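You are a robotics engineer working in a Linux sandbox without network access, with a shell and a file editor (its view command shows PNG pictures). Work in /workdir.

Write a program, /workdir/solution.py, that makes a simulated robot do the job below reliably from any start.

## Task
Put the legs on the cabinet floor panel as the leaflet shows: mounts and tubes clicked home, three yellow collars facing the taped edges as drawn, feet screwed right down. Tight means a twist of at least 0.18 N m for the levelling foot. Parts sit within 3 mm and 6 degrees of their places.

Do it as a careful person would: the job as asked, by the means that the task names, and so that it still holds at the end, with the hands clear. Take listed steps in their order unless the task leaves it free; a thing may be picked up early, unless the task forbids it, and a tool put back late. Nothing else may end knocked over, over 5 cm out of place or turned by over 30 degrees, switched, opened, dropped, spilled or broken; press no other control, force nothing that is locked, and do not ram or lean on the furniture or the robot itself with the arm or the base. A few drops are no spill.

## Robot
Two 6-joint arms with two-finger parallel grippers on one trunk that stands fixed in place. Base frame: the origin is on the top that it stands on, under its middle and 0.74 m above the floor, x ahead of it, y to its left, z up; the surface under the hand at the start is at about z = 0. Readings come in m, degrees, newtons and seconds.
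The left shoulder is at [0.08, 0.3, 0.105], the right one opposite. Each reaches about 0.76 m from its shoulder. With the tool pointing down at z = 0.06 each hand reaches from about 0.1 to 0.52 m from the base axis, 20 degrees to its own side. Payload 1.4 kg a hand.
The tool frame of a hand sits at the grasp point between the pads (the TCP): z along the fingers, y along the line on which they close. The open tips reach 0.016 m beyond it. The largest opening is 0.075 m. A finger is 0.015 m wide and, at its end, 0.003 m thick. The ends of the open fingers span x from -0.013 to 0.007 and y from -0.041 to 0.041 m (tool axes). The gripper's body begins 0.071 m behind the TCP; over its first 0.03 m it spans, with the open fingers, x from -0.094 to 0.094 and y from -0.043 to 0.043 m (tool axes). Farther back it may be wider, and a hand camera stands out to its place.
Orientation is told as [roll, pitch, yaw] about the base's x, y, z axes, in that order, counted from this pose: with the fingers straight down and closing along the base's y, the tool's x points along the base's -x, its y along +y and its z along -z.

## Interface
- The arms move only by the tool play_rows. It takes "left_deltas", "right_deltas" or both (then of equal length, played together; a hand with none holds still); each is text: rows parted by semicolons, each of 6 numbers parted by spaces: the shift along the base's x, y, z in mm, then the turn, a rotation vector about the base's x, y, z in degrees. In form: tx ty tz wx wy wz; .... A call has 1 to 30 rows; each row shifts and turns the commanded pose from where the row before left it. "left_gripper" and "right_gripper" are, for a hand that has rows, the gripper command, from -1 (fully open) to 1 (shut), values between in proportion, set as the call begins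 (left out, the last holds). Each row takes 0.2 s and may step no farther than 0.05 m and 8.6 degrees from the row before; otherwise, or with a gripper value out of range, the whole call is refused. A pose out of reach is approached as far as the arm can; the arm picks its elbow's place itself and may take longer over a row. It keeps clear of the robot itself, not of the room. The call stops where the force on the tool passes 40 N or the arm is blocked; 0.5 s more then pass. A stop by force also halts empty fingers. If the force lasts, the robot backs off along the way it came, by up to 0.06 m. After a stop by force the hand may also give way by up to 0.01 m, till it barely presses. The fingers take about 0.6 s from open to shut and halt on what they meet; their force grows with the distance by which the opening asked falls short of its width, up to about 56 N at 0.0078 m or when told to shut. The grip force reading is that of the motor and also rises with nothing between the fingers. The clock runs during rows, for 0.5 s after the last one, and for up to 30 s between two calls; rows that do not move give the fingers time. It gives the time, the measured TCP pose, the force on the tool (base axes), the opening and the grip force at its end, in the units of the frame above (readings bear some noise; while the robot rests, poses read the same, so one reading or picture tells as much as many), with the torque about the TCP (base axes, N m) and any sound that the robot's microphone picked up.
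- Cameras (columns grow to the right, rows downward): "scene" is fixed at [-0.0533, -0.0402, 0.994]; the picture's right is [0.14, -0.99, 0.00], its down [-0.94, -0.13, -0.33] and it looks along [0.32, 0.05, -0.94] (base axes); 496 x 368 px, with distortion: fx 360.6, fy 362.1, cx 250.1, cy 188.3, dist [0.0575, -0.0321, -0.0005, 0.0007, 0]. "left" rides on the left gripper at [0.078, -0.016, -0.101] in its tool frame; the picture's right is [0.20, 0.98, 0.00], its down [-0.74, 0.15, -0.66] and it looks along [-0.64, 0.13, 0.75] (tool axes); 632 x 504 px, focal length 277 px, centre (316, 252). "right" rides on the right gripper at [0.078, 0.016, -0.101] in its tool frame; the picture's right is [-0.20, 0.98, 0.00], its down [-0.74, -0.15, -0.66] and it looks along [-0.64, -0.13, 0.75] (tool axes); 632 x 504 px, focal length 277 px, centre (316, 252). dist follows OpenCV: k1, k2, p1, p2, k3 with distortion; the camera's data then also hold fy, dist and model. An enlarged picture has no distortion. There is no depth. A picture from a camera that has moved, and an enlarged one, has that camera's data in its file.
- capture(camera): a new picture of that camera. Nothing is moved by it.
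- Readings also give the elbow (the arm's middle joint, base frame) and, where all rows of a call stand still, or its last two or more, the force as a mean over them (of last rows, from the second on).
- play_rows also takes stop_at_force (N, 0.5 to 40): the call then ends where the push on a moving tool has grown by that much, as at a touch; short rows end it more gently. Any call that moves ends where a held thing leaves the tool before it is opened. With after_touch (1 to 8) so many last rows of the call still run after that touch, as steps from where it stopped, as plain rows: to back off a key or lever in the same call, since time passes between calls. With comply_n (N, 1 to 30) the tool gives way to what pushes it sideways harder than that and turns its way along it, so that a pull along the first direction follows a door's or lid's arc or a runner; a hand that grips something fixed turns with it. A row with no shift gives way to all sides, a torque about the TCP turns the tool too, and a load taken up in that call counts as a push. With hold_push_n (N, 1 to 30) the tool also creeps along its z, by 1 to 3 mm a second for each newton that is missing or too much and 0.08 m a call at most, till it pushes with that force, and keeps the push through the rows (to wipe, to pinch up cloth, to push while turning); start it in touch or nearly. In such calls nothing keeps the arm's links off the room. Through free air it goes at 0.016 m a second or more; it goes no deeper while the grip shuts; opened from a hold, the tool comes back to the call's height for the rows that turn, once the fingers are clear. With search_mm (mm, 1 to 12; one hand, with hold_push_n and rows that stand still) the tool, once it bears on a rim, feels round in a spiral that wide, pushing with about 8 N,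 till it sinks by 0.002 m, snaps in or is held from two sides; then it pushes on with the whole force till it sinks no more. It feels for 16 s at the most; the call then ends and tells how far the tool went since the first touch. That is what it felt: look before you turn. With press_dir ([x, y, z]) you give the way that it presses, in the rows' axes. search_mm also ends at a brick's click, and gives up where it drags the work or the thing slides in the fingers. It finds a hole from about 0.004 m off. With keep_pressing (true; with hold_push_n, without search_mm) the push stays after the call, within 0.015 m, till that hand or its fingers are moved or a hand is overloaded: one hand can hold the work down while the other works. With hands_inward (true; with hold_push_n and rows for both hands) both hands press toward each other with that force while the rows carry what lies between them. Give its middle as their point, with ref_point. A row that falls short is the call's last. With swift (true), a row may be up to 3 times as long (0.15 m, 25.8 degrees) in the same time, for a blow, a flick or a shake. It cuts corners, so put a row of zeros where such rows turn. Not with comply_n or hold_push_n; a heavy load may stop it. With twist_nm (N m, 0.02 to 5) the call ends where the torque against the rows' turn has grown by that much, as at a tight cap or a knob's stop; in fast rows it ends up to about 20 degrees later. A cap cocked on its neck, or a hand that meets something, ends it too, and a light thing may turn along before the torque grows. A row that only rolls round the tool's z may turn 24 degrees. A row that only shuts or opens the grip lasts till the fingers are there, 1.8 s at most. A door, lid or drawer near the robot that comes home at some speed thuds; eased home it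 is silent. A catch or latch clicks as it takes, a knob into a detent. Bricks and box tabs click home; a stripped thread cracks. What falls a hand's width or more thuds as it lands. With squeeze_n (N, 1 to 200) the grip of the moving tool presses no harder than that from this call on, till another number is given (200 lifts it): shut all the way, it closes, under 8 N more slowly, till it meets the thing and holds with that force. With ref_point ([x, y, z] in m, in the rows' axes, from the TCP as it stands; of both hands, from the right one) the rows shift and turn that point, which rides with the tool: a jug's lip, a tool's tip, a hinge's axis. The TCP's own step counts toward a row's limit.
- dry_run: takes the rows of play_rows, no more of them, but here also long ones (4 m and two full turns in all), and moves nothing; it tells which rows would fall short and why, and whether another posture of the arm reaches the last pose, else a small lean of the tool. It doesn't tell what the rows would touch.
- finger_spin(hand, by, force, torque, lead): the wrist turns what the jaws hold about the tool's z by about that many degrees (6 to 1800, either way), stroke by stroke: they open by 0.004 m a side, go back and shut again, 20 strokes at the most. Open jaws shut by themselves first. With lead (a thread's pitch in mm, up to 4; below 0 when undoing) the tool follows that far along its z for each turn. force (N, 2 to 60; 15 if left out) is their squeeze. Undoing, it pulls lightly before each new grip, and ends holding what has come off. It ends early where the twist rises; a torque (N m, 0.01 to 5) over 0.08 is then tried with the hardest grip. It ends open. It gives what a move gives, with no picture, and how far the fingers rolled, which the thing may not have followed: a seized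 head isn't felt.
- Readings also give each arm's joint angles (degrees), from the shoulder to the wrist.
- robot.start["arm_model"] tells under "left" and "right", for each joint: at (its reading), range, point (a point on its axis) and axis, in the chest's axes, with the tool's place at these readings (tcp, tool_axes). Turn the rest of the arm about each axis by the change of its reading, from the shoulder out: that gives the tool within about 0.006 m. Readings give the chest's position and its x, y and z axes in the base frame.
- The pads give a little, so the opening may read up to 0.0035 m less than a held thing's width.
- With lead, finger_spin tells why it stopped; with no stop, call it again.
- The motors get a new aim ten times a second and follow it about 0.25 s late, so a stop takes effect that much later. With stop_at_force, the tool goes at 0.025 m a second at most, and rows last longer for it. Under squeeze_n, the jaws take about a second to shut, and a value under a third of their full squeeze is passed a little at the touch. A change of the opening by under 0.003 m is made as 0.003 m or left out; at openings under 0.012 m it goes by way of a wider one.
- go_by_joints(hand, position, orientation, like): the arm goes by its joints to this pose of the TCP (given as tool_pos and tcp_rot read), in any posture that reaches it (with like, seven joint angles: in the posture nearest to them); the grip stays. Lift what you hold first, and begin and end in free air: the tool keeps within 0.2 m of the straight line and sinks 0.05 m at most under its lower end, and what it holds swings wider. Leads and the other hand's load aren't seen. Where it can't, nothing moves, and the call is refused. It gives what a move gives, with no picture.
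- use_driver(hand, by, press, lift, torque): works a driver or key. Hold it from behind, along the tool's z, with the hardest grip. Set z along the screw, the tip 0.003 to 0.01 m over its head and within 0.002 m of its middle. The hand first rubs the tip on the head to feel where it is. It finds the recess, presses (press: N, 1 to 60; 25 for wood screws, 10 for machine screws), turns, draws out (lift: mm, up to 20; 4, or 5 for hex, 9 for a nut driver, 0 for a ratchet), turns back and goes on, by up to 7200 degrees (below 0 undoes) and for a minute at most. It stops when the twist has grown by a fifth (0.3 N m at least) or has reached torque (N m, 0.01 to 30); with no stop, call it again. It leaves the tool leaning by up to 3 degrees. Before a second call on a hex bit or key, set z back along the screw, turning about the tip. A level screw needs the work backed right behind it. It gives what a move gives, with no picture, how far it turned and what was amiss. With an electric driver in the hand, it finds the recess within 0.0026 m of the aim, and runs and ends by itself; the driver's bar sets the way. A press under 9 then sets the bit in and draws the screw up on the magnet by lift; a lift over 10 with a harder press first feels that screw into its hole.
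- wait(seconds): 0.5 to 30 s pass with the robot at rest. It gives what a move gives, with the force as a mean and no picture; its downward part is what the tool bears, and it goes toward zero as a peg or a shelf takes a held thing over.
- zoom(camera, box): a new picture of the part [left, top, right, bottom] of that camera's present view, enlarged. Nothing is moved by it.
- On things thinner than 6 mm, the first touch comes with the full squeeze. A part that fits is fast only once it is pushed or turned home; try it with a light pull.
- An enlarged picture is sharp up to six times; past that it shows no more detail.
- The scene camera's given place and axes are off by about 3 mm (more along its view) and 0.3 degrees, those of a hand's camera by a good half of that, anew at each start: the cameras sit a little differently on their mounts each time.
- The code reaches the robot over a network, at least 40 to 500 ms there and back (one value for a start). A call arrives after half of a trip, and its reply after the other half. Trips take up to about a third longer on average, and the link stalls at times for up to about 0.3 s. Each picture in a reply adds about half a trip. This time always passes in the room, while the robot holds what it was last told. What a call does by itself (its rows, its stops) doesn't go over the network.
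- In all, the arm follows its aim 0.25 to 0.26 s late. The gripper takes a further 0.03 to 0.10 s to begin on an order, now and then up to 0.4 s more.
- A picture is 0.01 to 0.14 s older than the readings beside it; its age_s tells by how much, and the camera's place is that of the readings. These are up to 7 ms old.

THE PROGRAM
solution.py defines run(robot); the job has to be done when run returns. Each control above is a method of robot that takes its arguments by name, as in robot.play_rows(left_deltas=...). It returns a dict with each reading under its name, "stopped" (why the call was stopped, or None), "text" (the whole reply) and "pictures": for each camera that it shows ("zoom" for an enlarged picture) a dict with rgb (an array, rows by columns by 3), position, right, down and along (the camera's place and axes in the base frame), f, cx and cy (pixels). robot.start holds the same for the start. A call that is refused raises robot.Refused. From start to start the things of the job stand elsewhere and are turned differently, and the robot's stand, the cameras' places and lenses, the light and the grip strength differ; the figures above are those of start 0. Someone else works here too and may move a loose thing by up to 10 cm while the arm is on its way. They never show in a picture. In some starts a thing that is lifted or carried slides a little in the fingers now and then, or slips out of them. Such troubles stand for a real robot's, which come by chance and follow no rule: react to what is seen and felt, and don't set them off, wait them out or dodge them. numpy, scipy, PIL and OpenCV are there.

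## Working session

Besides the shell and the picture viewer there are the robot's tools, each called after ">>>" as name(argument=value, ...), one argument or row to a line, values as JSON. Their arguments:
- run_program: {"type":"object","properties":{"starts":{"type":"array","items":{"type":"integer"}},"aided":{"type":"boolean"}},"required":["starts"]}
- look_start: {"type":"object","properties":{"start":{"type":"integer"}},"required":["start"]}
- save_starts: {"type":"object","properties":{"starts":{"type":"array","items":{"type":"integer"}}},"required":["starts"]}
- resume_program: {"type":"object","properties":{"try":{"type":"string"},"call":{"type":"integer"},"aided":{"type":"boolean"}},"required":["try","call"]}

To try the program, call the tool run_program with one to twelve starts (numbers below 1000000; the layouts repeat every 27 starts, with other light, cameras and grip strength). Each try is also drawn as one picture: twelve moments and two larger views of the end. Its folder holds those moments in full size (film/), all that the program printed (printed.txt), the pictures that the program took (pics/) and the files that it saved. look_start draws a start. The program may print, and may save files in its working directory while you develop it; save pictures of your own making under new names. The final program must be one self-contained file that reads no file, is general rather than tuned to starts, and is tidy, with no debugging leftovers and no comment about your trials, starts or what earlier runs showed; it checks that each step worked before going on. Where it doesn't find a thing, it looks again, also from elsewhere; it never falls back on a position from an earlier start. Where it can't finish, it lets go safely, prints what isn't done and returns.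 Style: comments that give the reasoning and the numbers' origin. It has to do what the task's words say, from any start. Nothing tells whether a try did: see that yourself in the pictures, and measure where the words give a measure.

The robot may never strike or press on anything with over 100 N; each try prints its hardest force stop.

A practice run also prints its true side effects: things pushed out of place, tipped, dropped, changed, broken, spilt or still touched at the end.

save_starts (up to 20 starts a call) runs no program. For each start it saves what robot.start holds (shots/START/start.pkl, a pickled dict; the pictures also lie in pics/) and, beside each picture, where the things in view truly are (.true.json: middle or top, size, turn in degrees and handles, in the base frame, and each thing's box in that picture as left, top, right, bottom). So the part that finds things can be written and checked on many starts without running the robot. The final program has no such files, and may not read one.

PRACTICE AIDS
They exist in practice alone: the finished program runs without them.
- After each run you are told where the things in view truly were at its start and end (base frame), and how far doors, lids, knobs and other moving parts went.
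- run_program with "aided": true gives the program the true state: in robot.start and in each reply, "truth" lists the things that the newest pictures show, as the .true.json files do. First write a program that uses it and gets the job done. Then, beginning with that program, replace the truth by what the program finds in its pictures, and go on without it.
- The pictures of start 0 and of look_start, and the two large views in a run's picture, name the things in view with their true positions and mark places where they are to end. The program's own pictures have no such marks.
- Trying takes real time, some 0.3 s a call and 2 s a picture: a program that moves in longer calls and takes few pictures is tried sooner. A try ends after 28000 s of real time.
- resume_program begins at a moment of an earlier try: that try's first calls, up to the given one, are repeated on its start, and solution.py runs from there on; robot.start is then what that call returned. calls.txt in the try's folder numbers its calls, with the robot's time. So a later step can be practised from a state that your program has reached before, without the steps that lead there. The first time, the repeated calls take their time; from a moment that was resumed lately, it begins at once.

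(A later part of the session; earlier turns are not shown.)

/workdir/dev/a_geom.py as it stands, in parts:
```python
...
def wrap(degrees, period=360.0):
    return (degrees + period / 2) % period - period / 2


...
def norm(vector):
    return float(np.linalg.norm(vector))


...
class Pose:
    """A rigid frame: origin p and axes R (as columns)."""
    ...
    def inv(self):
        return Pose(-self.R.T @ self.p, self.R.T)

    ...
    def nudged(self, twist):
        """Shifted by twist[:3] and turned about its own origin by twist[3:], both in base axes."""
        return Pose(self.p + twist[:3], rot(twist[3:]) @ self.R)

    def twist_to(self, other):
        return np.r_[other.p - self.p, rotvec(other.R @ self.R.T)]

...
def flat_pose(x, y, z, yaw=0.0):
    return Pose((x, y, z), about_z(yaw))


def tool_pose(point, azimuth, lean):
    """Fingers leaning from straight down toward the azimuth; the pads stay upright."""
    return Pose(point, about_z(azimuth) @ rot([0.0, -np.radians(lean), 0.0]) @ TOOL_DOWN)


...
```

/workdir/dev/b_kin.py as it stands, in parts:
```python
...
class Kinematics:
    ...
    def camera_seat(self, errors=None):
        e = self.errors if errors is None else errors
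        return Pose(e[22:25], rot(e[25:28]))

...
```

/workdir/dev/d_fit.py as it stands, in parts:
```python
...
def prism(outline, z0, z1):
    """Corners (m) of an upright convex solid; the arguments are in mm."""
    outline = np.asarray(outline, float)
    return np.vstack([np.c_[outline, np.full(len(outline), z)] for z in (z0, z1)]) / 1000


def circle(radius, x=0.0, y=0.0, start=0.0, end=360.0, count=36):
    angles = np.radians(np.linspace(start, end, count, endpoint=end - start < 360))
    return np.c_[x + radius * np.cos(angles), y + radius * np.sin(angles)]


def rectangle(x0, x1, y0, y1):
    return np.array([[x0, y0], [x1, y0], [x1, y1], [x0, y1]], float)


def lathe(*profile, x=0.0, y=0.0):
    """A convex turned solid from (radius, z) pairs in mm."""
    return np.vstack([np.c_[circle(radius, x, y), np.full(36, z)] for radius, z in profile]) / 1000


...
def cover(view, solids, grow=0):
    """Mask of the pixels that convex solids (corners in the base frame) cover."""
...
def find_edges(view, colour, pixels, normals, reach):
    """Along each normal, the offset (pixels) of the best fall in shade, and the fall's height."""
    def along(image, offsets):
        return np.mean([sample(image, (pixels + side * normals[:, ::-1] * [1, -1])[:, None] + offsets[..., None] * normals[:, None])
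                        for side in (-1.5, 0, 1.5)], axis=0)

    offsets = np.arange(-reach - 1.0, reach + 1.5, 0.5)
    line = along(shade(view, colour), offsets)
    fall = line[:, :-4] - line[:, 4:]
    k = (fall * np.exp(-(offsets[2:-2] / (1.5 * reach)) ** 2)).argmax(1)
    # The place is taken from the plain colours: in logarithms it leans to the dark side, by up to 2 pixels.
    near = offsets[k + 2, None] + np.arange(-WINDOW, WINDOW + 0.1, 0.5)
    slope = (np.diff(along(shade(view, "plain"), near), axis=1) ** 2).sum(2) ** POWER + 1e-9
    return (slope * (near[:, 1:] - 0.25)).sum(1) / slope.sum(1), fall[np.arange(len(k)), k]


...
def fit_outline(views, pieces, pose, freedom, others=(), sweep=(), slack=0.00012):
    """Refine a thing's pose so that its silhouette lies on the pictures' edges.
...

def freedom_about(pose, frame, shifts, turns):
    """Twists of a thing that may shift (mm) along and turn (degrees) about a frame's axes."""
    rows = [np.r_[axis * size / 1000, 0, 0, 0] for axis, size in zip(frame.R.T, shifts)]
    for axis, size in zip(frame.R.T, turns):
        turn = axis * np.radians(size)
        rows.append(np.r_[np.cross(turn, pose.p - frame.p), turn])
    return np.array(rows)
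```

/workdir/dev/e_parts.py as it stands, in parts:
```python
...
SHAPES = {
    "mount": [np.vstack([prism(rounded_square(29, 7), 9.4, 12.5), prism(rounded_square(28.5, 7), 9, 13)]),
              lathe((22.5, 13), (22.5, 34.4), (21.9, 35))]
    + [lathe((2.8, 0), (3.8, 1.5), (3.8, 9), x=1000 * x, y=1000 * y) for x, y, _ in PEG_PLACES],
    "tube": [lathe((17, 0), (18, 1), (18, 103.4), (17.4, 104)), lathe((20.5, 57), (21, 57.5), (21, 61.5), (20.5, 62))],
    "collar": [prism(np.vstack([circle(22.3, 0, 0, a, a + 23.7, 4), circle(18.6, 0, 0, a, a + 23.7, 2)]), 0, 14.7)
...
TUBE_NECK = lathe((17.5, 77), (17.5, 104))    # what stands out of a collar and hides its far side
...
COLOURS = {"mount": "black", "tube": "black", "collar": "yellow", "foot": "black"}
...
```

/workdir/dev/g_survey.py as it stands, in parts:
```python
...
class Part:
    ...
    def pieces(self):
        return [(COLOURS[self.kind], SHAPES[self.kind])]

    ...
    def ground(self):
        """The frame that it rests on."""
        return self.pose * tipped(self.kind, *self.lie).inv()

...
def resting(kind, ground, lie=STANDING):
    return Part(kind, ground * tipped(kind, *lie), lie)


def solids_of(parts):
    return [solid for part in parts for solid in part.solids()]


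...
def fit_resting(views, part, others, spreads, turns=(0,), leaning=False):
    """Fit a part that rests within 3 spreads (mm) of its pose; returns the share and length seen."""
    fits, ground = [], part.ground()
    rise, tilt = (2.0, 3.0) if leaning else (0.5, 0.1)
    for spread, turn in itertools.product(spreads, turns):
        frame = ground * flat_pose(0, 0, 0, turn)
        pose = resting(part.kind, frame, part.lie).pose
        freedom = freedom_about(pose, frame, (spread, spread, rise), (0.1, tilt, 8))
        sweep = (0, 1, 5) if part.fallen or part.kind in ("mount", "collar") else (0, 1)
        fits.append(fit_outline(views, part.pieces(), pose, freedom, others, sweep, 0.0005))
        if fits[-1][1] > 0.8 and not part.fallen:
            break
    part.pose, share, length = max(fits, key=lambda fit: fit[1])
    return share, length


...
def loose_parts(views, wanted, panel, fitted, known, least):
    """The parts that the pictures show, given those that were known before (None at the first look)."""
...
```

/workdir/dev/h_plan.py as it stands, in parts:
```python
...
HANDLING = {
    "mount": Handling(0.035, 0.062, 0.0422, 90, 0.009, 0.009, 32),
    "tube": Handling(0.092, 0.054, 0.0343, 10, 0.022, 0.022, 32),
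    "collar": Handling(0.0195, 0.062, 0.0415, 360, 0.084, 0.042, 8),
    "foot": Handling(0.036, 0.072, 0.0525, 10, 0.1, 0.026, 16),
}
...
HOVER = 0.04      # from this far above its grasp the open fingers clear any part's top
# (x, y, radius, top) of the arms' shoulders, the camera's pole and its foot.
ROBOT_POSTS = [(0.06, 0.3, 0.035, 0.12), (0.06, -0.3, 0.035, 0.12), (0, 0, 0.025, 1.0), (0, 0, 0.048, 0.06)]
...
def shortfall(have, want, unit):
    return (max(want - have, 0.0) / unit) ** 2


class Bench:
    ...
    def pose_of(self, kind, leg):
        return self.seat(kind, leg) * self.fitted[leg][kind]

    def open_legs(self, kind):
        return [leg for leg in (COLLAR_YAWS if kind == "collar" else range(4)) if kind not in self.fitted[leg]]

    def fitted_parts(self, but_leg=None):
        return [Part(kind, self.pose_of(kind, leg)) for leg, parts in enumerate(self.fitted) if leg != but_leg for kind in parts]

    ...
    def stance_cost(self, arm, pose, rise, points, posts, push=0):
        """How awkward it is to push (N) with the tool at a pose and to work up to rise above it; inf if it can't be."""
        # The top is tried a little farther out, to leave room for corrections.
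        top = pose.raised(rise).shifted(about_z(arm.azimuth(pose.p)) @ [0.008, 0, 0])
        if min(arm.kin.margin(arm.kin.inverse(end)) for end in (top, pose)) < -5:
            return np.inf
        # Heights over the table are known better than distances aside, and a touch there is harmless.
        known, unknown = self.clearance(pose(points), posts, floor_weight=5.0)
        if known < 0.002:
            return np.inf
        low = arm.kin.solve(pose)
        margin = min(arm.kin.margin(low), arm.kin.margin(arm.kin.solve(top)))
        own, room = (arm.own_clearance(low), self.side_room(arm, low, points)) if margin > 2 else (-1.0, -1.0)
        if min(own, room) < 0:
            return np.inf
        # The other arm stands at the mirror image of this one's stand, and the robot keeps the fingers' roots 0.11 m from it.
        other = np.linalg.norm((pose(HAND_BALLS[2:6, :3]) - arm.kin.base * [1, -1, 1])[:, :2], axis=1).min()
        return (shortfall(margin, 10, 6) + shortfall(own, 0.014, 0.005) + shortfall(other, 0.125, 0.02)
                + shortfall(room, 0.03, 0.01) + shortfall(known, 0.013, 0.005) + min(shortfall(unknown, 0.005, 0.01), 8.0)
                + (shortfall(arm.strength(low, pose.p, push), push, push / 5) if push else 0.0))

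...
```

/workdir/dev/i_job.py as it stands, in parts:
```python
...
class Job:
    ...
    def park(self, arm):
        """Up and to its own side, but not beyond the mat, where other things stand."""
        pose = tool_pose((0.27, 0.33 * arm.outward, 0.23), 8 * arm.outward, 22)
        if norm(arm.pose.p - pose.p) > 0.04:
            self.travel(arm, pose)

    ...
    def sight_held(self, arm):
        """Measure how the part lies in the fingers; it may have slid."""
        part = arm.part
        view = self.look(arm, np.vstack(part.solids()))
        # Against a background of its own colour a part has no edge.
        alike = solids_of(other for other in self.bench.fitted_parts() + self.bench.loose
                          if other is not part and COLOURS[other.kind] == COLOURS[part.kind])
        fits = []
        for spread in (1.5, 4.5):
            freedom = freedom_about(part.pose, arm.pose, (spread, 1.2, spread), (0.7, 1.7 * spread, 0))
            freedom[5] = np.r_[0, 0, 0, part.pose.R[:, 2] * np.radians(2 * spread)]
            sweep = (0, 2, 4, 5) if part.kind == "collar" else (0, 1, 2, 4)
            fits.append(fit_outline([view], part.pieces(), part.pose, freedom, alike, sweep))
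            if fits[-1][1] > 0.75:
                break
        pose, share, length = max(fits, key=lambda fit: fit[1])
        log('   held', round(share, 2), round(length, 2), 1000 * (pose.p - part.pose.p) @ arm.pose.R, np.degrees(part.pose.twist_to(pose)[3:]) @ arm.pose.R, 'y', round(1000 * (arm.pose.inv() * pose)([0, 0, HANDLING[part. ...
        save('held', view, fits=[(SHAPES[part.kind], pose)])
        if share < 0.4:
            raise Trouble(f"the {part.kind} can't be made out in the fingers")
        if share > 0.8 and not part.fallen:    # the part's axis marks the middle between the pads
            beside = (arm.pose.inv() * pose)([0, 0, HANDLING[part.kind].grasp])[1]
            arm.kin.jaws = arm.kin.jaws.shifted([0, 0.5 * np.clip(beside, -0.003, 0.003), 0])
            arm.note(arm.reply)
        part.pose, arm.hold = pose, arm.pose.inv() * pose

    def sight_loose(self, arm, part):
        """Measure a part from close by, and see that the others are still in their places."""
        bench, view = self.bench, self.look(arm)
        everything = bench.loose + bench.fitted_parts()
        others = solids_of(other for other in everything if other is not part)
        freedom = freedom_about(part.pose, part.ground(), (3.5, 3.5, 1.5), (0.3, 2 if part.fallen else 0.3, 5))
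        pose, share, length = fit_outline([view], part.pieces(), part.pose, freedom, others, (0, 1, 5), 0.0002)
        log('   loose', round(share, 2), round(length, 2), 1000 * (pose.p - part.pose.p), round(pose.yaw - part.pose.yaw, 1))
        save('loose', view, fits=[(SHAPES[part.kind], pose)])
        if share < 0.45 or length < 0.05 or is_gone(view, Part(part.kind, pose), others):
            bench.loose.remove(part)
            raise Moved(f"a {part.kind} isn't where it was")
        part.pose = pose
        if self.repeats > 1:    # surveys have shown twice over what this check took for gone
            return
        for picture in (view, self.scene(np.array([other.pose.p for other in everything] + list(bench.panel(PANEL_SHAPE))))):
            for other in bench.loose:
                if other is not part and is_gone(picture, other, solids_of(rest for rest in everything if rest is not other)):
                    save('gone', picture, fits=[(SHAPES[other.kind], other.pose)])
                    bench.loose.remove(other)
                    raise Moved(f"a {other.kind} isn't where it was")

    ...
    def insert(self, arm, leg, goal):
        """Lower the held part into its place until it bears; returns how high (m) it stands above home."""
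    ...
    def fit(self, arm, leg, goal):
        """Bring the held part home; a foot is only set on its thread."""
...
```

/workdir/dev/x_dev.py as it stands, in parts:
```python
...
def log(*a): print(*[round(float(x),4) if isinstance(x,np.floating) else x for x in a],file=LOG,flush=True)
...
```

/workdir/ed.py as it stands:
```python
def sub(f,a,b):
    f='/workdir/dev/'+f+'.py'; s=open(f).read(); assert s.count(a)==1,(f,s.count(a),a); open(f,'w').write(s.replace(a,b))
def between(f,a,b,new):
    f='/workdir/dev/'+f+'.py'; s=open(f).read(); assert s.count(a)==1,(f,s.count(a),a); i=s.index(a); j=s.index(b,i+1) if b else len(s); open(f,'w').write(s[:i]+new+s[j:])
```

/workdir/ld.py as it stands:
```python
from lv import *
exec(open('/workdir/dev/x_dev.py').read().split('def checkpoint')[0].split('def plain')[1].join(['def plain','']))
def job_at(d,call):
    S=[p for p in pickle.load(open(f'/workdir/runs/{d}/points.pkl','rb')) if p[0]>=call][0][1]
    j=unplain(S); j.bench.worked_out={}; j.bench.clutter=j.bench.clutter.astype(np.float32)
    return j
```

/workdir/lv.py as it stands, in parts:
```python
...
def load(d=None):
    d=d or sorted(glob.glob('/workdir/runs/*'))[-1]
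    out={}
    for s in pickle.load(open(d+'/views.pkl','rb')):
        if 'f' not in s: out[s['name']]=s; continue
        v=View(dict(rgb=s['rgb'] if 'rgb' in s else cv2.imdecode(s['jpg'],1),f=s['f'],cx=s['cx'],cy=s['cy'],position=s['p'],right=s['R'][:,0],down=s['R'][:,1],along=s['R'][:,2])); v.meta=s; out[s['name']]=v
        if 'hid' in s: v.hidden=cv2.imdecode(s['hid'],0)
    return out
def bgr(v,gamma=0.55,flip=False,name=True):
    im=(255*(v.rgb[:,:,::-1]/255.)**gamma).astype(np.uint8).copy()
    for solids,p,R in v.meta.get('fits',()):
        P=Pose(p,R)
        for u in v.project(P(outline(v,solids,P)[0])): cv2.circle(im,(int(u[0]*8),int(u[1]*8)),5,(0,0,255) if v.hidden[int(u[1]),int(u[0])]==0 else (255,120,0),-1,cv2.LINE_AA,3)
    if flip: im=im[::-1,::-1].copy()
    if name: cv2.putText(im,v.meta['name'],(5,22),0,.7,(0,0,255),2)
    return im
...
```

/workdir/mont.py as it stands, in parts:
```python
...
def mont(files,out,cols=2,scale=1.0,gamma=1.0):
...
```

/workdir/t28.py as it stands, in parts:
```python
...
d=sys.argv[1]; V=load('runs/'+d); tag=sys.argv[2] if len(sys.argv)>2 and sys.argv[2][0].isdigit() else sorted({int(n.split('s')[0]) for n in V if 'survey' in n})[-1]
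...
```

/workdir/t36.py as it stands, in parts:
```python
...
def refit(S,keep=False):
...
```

```bash
cd /workdir && sed -i 's/np.arange(-WINDOW, WINDOW + 0.1, 0.5)/np.arange(-2.5, 2.6, 0.5)/; s/\.sum(2) \*\* POWER + 1e-9/.sum(2) + 1e-9/' dev/d_fit.py && time python3 t36.py | awk 'NR%4==1 || NR>30' | cut -c1-260
```

```text
old 0.8166170033176293
3 0.91 [0.15 0.7  0.73 0.73 0.75 0.76] {'Ro': 21.94, 'Ri': 18.47, 'ch': 0.97, 'chh': 2.33, 'H': 15.16, 'c2': 0.08, 'rb': 2.04, 'Rb': 20.53, 'ab': 39.98, 'x0': -30.92, 'x1': -27.02, 'w': 20.0, 'c3': 0.69, 'z0': 0.61}
7 0.906 [0.15 0.71 0.72 0.74 0.74 0.75] {'Ro': 21.9, 'Ri': 18.4, 'ch': 1.01, 'chh': 4.68, 'H': 15.22, 'c2': -0.01, 'rb': 2.04, 'Rb': 20.53, 'ab': 39.86, 'x0': -30.82, 'x1': -26.88, 'w': 20.0, 'c3': 0.77, 'z0': 0.78}
11 0.909 [0.14 0.72 0.72 0.73 0.74 0.75] {'Ro': 21.89, 'Ri': 18.39, 'ch': 1.08, 'chh': 6.52, 'H': 15.19, 'c2': -0.04, 'rb': 2.02, 'Rb': 20.56, 'ab': 39.74, 'x0': -30.83, 'x1': -26.91, 'w': 20.0, 'c3': 0.76, 'z0': 0.71}
15 0.908 [0.15 0.71 0.72 0.72 0.73 0.74] {'Ro': 21.89, 'Ri': 18.4, 'ch': 1.08, 'chh': 8.19, 'H': 15.17, 'c2': -0.04, 'rb': 2.03, 'Rb': 20.57, 'ab': 39.76, 'x0': -30.85, 'x1': -26.93, 'w': 20.0, 'c3': 0.76, 'z0': 0.69}
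19 0.912 [0.17 0.71 0.71 0.71 0.75 0.75] {'Ro': 21.92, 'Ri': 18.37, 'ch': 1.02, 'chh': 8.51, 'H': 15.11, 'c2': -0.02, 'rb': 2.06, 'Rb': 20.56, 'ab': 39.82, 'x0': -30.84, 'x1': -26.93, 'w': 20.0, 'c3': 0.73, 'z0': 0.68}
23 0.912 [0.16 0.71 0.71 0.71 0.74 0.75] {'Ro': 21.93, 'Ri': 18.37, 'ch': 1.0, 'chh': 8.84, 'H': 15.1, 'c2': -0.01, 'rb': 2.07, 'Rb': 20.56, 'ab': 39.85, 'x0': -30.85, 'x1': -26.94, 'w': 20.0, 'c3': 0.72, 'z0': 0.66}
27 0.913 [0.17 0.7  0.7  0.74 0.75 0.76] {'Ro': 21.94, 'Ri': 18.37, 'ch': 0.99, 'chh': 8.97, 'H': 15.09, 'c2': 0.01, 'rb': 2.07, 'Rb': 20.55, 'ab': 39.87, 'x0': -30.85, 'x1': -26.95, 'w': 20.0, 'c3': 0.7, 'z0': 0.64}
29 0.913 [0.17 0.7  0.72 0.73 0.75 0.76] {'Ro': 21.94, 'Ri': 18.37, 'ch': 0.99, 'chh': 9.05, 'H': 15.09, 'c2': 0.02, 'rb': 2.07, 'Rb': 20.55, 'ab': 39.88, 'x0': -30.85, 'x1': -26.95, 'w': 20.0, 'c3': 0.7, 'z0': 0.64}
{'Ro': np.float64(0.02), 'Ri': np.float64(0.03), 'ch': np.float64(0.05), 'chh': np.float64(0.97), 'H': np.float64(0.05), 'c2': np.float64(0.06), 'rb': np.float64(0.02), 'Rb': np.float64(0.04), 'ab': np.float64(0.1), 'x0': np.float64(0.05), 'x1': np.float64(0.0
real	1m31.956s
user	1m31.366s
sys	0m0.664s
```

View /workdir/v/a.png

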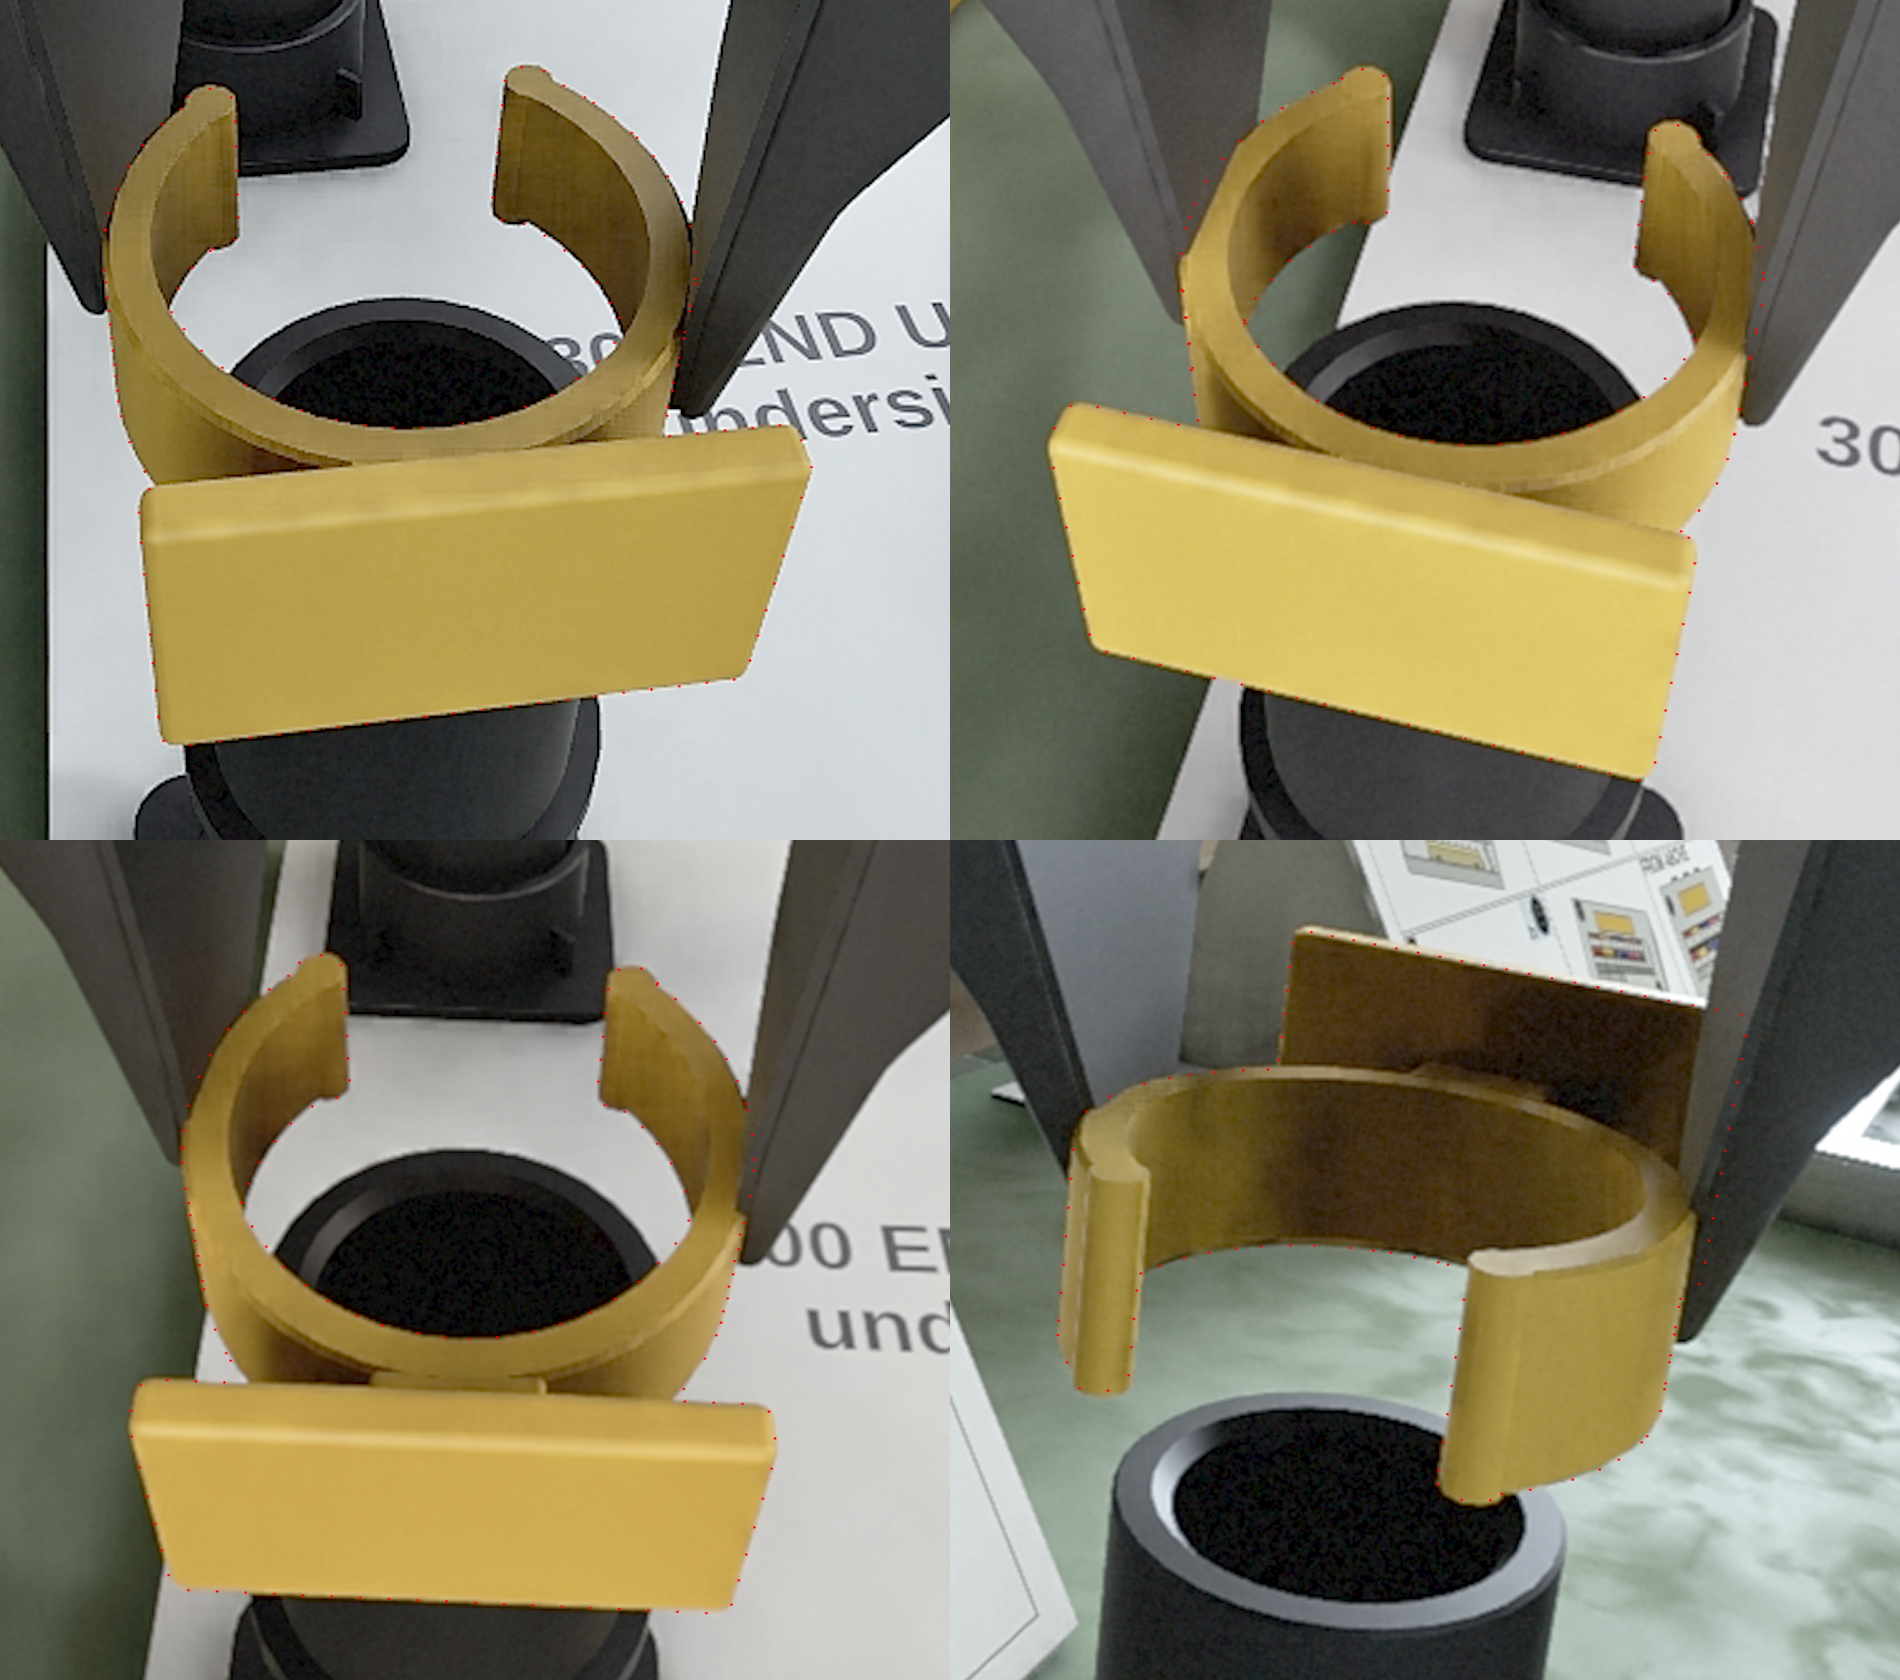

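```bash
cd /workdir && cat > /tmp/ed3.py <<'EOF'
import sys; sys.path.insert(0,'/workdir')
from ed import *
between('e_parts','COLLAR_PLATE =','SHAPES = {','''def ring_sector(start, end):
    """A convex piece of a collar's ring, whose bore widens downward."""
    return np.vstack([np.c_[np.vstack([circle(22, 0, 0, start, end, 4), circle(bore, 0, 0, start, end, 2)]), np.full(6, z)]
                      for bore, z in ((19.4, 0.6), (18.5, 15.1))]) / 1000


COLLAR_PLATE = prism(rectangle(-30.7, -27.1, -19.8, 19.8), 0.2, 23.8)
''')
between('e_parts','    "collar": [prism(np.vstack([circle(22.3','    "foot": [lathe((25.7','''    "collar": [ring_sector(a, a + 20) for a in range(40, 320, 20)] + [prism(circle(2.05, 15.8, y, count=12), 0.6, 15.1) for y in (13.2, -13.2)]
    + [COLLAR_PLATE, prism(rectangle(-27.1, -21.3, -6, 6), 0.6, 15.1)],
''')
EOF
python3 /tmp/ed3.py; cat > t39.py <<'EOF'
from t36 import *
for i in range(4): sh=refit(SHAPES['collar'],True); print(sh.mean(),np.sort(sh)[:8])
print([ (e[0],e[1]) for e,s in zip(D,sh) if s<.5])
print('loose z',np.array([1000*e[3].p[2] for e in D if 'loose' in e[1]]))
EOF
python3 t39.py; sed -i 's/for sh,sw,sl,dz,dy in .*/for sh,sw,sl,dz,dy in (((.5,.5,3),(2,5),.0002,0,0),((.5,.5,3),(2,5),.0004,0,0),((.5,.5,3),(2,5),.0003,-.005,0),((.5,.5,3),(2,5),.0003,0,12),((.5,.5,3),(2,5),.0003,0,90)):/' t34.py; python3 t34.py
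```

```text
0.9106723294499215 [0.13 0.66 0.69 0.71 0.72 0.72 0.73 0.74]
0.9116013210810973 [0.14 0.67 0.69 0.69 0.73 0.74 0.75 0.76]
0.9174539535568002 [0.13 0.67 0.74 0.74 0.76 0.76 0.76 0.79]
0.9172548639975237 [0.13 0.68 0.73 0.74 0.76 0.76 0.77 0.8 ]
[('start6', '418loose')]
loose z [ 0.1   0.56  1.25 17.31  0.13 -0.13 -0.7   0.27  0.01  0.5   0.65  1.35  2.04 17.34  0.61  0.39 -0.09 -0.45 -0.32 -0.11 16.96 -0.03  0.47  0.91 15.94 16.69 -1.06  2.63
  0.68  0.49 -0.27  1.04 16.84  0.62  0.45  0.15  0.44  0.61  0.66  1.01  0.6  16.69 16.72 -2.3  -1.78 16.75 16.81]
0 12 16 
  rms 0.5 max 1.0 sh 0.93 min 0.86 max 1.00 z -1.2 sd 0.7 max 0.1
  rms 0.5 max 1.2 sh 0.97 min 0.90 max 1.00 z -1.1 sd 0.9 max 0.1
  rms 0.5 max 1.1 sh 0.96 min 0.88 max 1.00 z -1.5 sd 0.8 max -0.4
  rms 0.6 max 1.2 sh 0.96 min 0.90 max 1.00 z -1.1 sd 0.8 max -0.1
  rms 5.0 max 84.8 sh 0.30 min 0.21 max 0.48 z 3.0 sd 4.3 max 9.9
12 30 29 
  rms 0.6 max 1.5 sh 0.93 min 0.79 max 1.00 z -0.3 sd 0.8 max 1.3
  rms 0.6 max 1.4 sh 0.99 min 0.97 max 1.00 z -0.3 sd 0.8 max 1.2
  rms 0.6 max 1.4 sh 0.98 min 0.92 max 1.00 z -0.5 sd 0.8 max 1.0
  rms 0.5 max 1.4 sh 0.98 min 0.92 max 1.00 z -0.3 sd 0.8 max 1.2
  rms 5.0 max 102.8 sh 0.33 min 0.25 max 0.47 z 1.5 sd 6.5 max 11.5
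30 50 16 
  rms 0.6 max 1.0 sh 0.97 min 0.94 max 1.00 z -0.9 sd 0.8 max 0.4
  rms 0.6 max 1.0 sh 0.99 min 0.97 max 1.00 z -0.7 sd 0.8 max 0.3
  rms 0.7 max 1.0 sh 0.99 min 0.96 max 1.00 z -1.1 sd 0.8 max 0.1
  rms 0.7 max 1.1 sh 0.99 min 0.96 max 1.00 z -0.8 sd 0.8 max 0.3
  rms 5.0 max 93.4 sh 0.37 min 0.29 max 0.49 z 0.1 sd 0.9 max 2.0
50 65 20 
  rms 0.7 max 1.2 sh 0.93 min 0.83 max 0.99 z -0.5 sd 0.8 max 0.3
  rms 0.7 max 1.3 sh 0.98 min 0.94 max 1.00 z -0.4 sd 0.8 max 0.4
  rms 0.7 max 1.3 sh 0.96 min 0.91 max 1.00 z -0.7 sd 0.8 max 0.1
  rms 0.7 max 1.2 sh 0.96 min 0.92 max 1.00 z -0.5 sd 0.8 max 0.3
  rms 5.0 max 106.4 sh 0.48 min 0.36 max 0.58 z -0.2 sd 1.2 max 2.4
65 180 80 
  rms 1.2 max 18.8 sh 0.86 min 0.47 max 0.98 z 0.2 sd 0.9 max 1.8
  rms 1.1 max 18.3 sh 0.92 min 0.56 max 1.00 z 0.1 sd 0.9 max 1.7
  rms 1.2 max 18.5 sh 0.90 min 0.50 max 1.00 z -0.1 sd 0.9 max 1.5
  rms 1.2 max 18.7 sh 0.90 min 0.51 max 0.99 z 0.2 sd 0.9 max 1.7
  rms 5.0 max 110.4 sh 0.38 min 0.16 max 0.56 z 0.2 sd 2.5 max 12.0
```

```bash
cd /workdir && cat > /tmp/ed4.py <<'EOF'
import sys; sys.path.insert(0,'/workdir')
from ed import *
between('i_job','        turns, slack, fits = (0,), 0.0002, []','        offset = (seen * bench.seat','''        if kind == "collar":
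            others.append((seen * bench.pose_of("tube", leg))(TUBE_NECK))
        fits = []
        for turn in range(0, 360, 36 if kind == "collar" else 360):
            start = part.pose * flat_pose(0, 0, 0, turn)
            freedom = freedom_about(start, start, (0.5, 0.5, 3), (0.6, 0.6, 7))
            fits.append(fit_outline([view], part.pieces(), start, freedom, others, (2, 5), 0.0002))
            if fits[-1][1] > 0.75:
                break
        pose, share, length = max(fits, key=lambda fit: fit[1])
''')
EOF
python3 /tmp/ed4.py; cat > t40.py <<'EOF'
from ld import *
V=load('runs/046_start6'); j=job_at('046_start6',131)
a,b=V['151held'],V['161held']; true=a.pose*b.pose.inv()*Pose(*b.meta['fits'][0][1:]); bad=Pose(*a.meta['fits'][0][1:])
arm=j.arms[0]; tool=a.pose*(arm.lens_place*arm.kin.camera_seat()).inv()*arm.kin.jaws
alike=solids_of(p for p in j.bench.fitted_parts()+j.bench.loose if COLOURS[p.kind]=='black' and norm(p.pose.p-[.281,.242,0])>.01)
start=bad.nudged(-np.r_[tool.R@[-10.03,5.99,9.34]/1000,np.radians(tool.R@[-0.98,-14.09,-1.6])])
print(1000*(true.p-start.p)@tool.R)
ims=[]
for spread,sweep in ((1.5,(0,1,2,4)),(4.5,(0,1,2,4)),(1.5,()),(1.5,(0,2))):
    fr=freedom_about(start,tool,(spread,1.2,spread),(.7,1.7*spread,0)); fr[5]=np.r_[0,0,0,start.R[:,2]*np.radians(2*spread)]
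    p,sh,l=fit_outline([a],[('black',SHAPES['mount'])],start,fr,alike,sweep); print(spread,sweep,sh,l,1000*(p.p-true.p)@tool.R,np.degrees(true.twist_to(p)[3:])@tool.R)
    a.meta['fits']=[(SHAPES['mount'],p.p,p.R)]; h=a.hidden; a.hidden=h|cover(a,alike,4); ims.append(bgr(a,flip=True)); a.hidden=h
mont(ims,'v/a.png',2,1.3)
EOF
python3 t40.py
```

```text
[-0.33 -0.27 -1.06]
1.5 (0, 1, 2, 4) 0.9587395191192627 0.148 [ 0.37 -0.02 -0.39] [0.07 0.58 0.04]
4.5 (0, 1, 2, 4) 0.639925479888916 0.14 [-9.3   6.29 10.55] [ -1.49 -12.38  -1.31]
1.5 () 0.958622932434082 0.148 [ 0.37 -0.02 -0.39] [0.06 0.58 0.04]
1.5 (0, 2) 0.9585801362991333 0.148 [ 0.37 -0.02 -0.39] [0.06 0.58 0.04]
```

View /workdir/v/a.png

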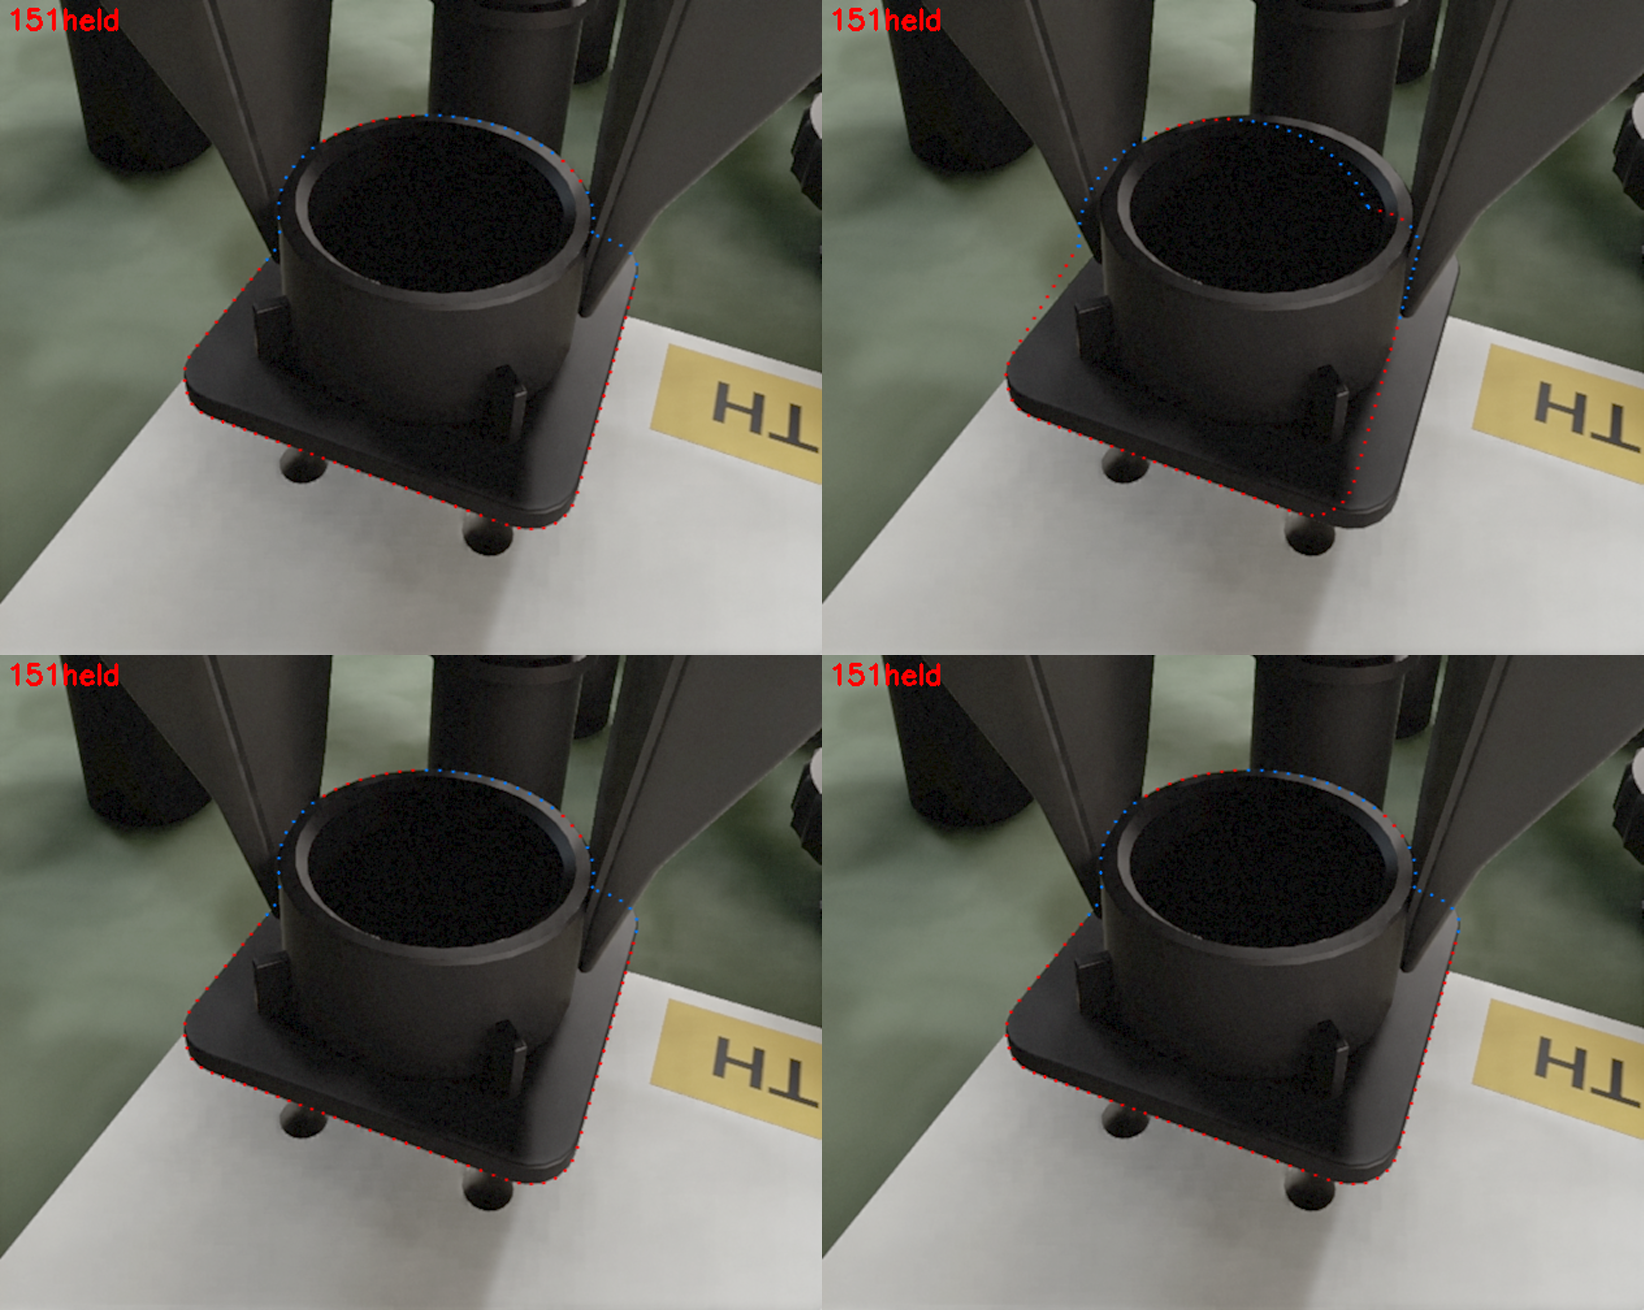

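```bash
cd /workdir && cat > /tmp/ed5.py <<'EOF'
import sys; sys.path.insert(0,'/workdir')
from ed import *
sub('d_fit','def freedom_about(','''def best_of(fits, enough):
    """The fit with the largest share; once one has enough, no more are made."""
    best = None
    for fit in fits:
        best = max(best or fit, fit, key=lambda each: each[1])
        if best[1] > enough:
            break
    return best


def freedom_about(''')
between('i_job','        fits = []\n        for spread in (1.5, 4.5):',"        log('   held'",'''
        def fit(spread, sweep):
            freedom = freedom_about(part.pose, arm.pose, (spread, 1.2, spread), (0.7, 1.7 * spread, 0))
            freedom[5] = np.r_[0, 0, 0, part.pose.R[:, 2] * np.radians(2 * spread)]
            return fit_outline([view], part.pieces(), part.pose, freedom, alike, sweep)

        rows = (0, 2, 4, 5) if part.kind == "collar" else (0, 1, 2, 4)
        pose, share, length = best_of(map(fit, (1.5, 1.5, 3, 4.5), ((), rows, rows, rows)), 0.9)
''')
sub('i_job','''        pose, share, length = fit_outline([view], part.pieces(), part.pose, freedom, others, (0, 1, 5), 0.0002)
''','''        pose, share, length = best_of((fit_outline([view], part.pieces(), part.pose, freedom, others, sweep, 0.0002)
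                                       for sweep in ((0, 1, 5), (), (0, 1))), 0.9)
''')
between('i_job','        fits = []\n        for turn in range(0, 360, 36','        offset = (seen * bench.seat','''        starts = [part.pose * flat_pose(0, 0, 0, turn) for turn in range(0, 360, 36 if kind == "collar" else 360)]
        freedom = freedom_about(part.pose, part.pose, (0.5, 0.5, 3), (0.6, 0.6, 7))
        pose, share, length = best_of((fit_outline([view], part.pieces(), start, freedom, others, (2, 5), 0.0002)
                                       for start in starts), 0.75)
''')
between('g_survey','    fits, ground = [], part.ground()','    return share, length','''    def fit(spread, turn):
        frame = part.ground() * flat_pose(0, 0, 0, turn)
        pose = resting(part.kind, frame, part.lie).pose
        freedom = freedom_about(pose, frame, (spread, spread, 2.0 if leaning else 0.5), (0.1, 3.0 if leaning else 0.1, 8))
        sweep = (0, 1, 5) if part.fallen or part.kind in ("mount", "collar") else (0, 1)
        return fit_outline(views, part.pieces(), pose, freedom, others, sweep, 0.0005)

    part.pose, share, length = best_of(itertools.starmap(fit, itertools.product(spreads, turns)), 1.0 if part.fallen else 0.8)
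''')
EOF
python3 /tmp/ed5.py; python3 - <<'EOF'
import glob,re,numpy as np
R=[]
for f in sorted(glob.glob('/workdir/runs/0[345]*/log.txt')):
    L=open(f).read().split('MOVE ')[1:]
    for l in L:
        m=re.match(r'(\w+) (\w+) (\w+) [\d.]+ \[(.*?)\] lean (\d+)',l)
        if not m: continue
        p=np.array(m[4].split(),float); o=-1 if m[3]=='left' else 1
        R.append((np.hypot(p[0]-270,p[1]-330*o),f[14:-8],m[1],m[3],p[:2],m[5],'other arm' in l))
for r in sorted(R,key=lambda r:r[0])[:16]: print(round(r[0]),*r[1:])
print([ (round(r[0]),r[1]) for r in R if r[-1]])
EOF
cat t28.py
```

```text
101 046_start9 foot left [ 287.96 -230.23] 35 True
160 036_start2 foot left [ 245.66 -171.84] 20 False
167 046_start10 foot left [ 200.83 -178.4 ] 15 False
169 036_start5 foot left [ 212.34 -170.82] 15 False
173 036_start8 foot left [ 236.77 -160.09] 15 False
175 036_start3 foot left [ 232.54 -159.21] 20 False
175 052_start5 foot left [ 207.99 -166.24] 45 False
176 046_start16 foot left [ 233.22 -157.91] 15 False
177 046_start15 foot left [ 281.84 -153.53] 25 False
178 046_start18 foot left [ 298.81 -154.77] 20 False
178 036_start7 foot left [ 308.25 -155.69] 20 False
179 046_start7 foot left [ 308.14 -155.6 ] 20 False
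180 036_start6 foot left [ 299.77 -152.12] 20 False
181 046_start6 foot left [ 300.55 -151.94] 20 False
182 046_start15 foot left [ 189.06 -167.47] 15 False
182 046_start18 foot left [ 213.41 -156.92] 15 False
[(793, '034_start1'), (794, '036_start1'), (683, '046_start19'), (633, '046_start9'), (101, '046_start9'), (476, '046_start9')]
import time,ast
from ld import *
import ld,lv
d=sys.argv[1]; V=load('runs/'+d); tag=sys.argv[2] if len(sys.argv)>2 and sys.argv[2][0].isdigit() else sorted({int(n.split('s')[0]) for n in V if 'survey' in n})[-1]
j=job_at(d,int(tag)-75 if int(tag)>150 else 0); b=j.bench
views=[v for n,v in V.items() if n.startswith(f'{tag}survey')]
if 'first' in sys.argv: views=views[:14]
if 'v' in sys.argv: lv.log=lambda *a: print(*a)
wanted=[k for k in HANDLING for _ in b.open_legs(k)]
t=time.time(); F=loose_parts(views,wanted,b.panel,solids_of(b.fitted_parts()),[] if 'new' in sys.argv else b.loose,1.25 if 'first' in sys.argv else 1.08); print(d,len(F),'of',len(wanted),round(time.time()-t),'s')
T=[ast.literal_eval(l[2:]) for l in open(f'runs/{d}/log.txt') if l.startswith('T {')]
for p in F:
    m=p.pose([0,0,HEIGHTS[p.kind]/2]); tr=min(T,key=lambda t:norm(np.array(t['centre'])-m)) if T else None
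    if p.fallen or (tr and tr['tilt']>0): print(p.kind,p.lie,1000*m,round(p.ground().yaw),round(p.pose.tilt),'|',tr and (tr['name'],tr['centre'],tr['tilt']))
    if tr and KINDS.get(tr['name'])==p.kind: T.remove(tr)
print('missed',[(t['name'][-5:],t['centre'][:2],t['tilt']) for t in T if t['name'] in KINDS])
pickle.dump([(p.kind,p.pose.p,p.pose.R,p.lie) for p in F],open(f'/tmp/F_{d}.pkl','wb'))
```

```bash
cd /workdir && cat > /tmp/ed6.py <<'EOF'
import sys; sys.path.insert(0,'/workdir')
from ed import *
sub('h_plan','''# (x, y, radius, top) of the arms' ''','''PARKED = np.array([0.27, 0.33, 0.23])    # the idle left hand: up and aside, but not beyond the mat, where other things stand
# (x, y, radius, top) of the arms' ''')
sub('h_plan','''        return (shortfall(margin, 10, 6) + shortfall(own, 0.014, 0.005) + shortfall(other, 0.125, 0.02)
''','''        idle = norm((pose.p - PARKED * [1, -arm.outward, 1])[:2])
        return (shortfall(margin, 10, 6) + shortfall(own, 0.014, 0.005) + shortfall(other, 0.125, 0.02) + shortfall(idle, 0.17, 0.02)
''')
sub('i_job','''        """Up and to its own side, but not beyond the mat, where other things stand."""
        pose = tool_pose((0.27, 0.33 * arm.outward, 0.23), 8 * arm.outward, 22)
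''','''        pose = tool_pose(PARKED * [1, arm.outward, 1], 8 * arm.outward, 22)
''')
EOF
python3 /tmp/ed6.py; cat > t41.py <<'EOF'
import time,ast
from ld import *
for d in sys.argv[1:]:
    d=d.split('/')[-1]; V=load('runs/'+d); tags=sorted({int(n.split('s')[0]) for n in V if 'survey' in n})
    logged=[l for l in open(f'runs/{d}/log.txt') if l.startswith('survey')]
    j=job_at(d,tags[0]); b=j.bench
    views=[v for n,v in V.items() if n.startswith(f'{tags[0]}survey')]
    wanted=[k for k in HANDLING for _ in b.open_legs(k)]
    t=time.time(); F=loose_parts(views,wanted,b.panel,[],None,1.25)
    errs=[min([(1000*norm(p.pose.p-q.pose.p),abs(wrap(p.pose.yaw-q.pose.yaw,HANDLING[p.kind].period))*(p.kind in('mount','collar'))) for q in b.loose if q.kind==p.kind]) for p in F]
    print(d,len(F),'of',len(wanted),len(b.loose),round(time.time()-t),'s',np.max(errs,0),flush=True)
EOF
(python3 t41.py $(ls -d runs/046_* | head -6) > /tmp/a1.txt 2>&1 &) ; python3 t41.py $(ls -d runs/046_* | tail -6); sleep 5; cat /tmp/a1.txt; ls runs | tail -12
```

```text
046_start19 14 of 14 14 6 s [101.81  19.24]
046_start3 14 of 14 14 5 s [84.95  2.31]
046_start4 14 of 14 14 5 s [107.92   1.97]
046_start6 14 of 14 14 5 s [85.87  6.61]
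046_start7 14 of 14 14 5 s [92.93 23.37]
046_start9 13 of 14 14 8 s [109.21   6.18]
046_start10 14 of 14 14 6 s [82.9   4.94]
046_start11 14 of 14 14 6 s [110.58  19.44]
046_start15 14 of 14 14 5 s [107.98  18.39]
046_start16 14 of 14 14 5 s [93.12  2.24]
046_start17 14 of 14 14 5 s [1.29 1.9 ]
046_start18 14 of 14 14 5 s [96.45  5.41]
046_start9
047_start18
047_start2
047_start3
047_start5
047_start7
047_start9
048_start3
049_start3
050_start3
051_start3
052_start5
```

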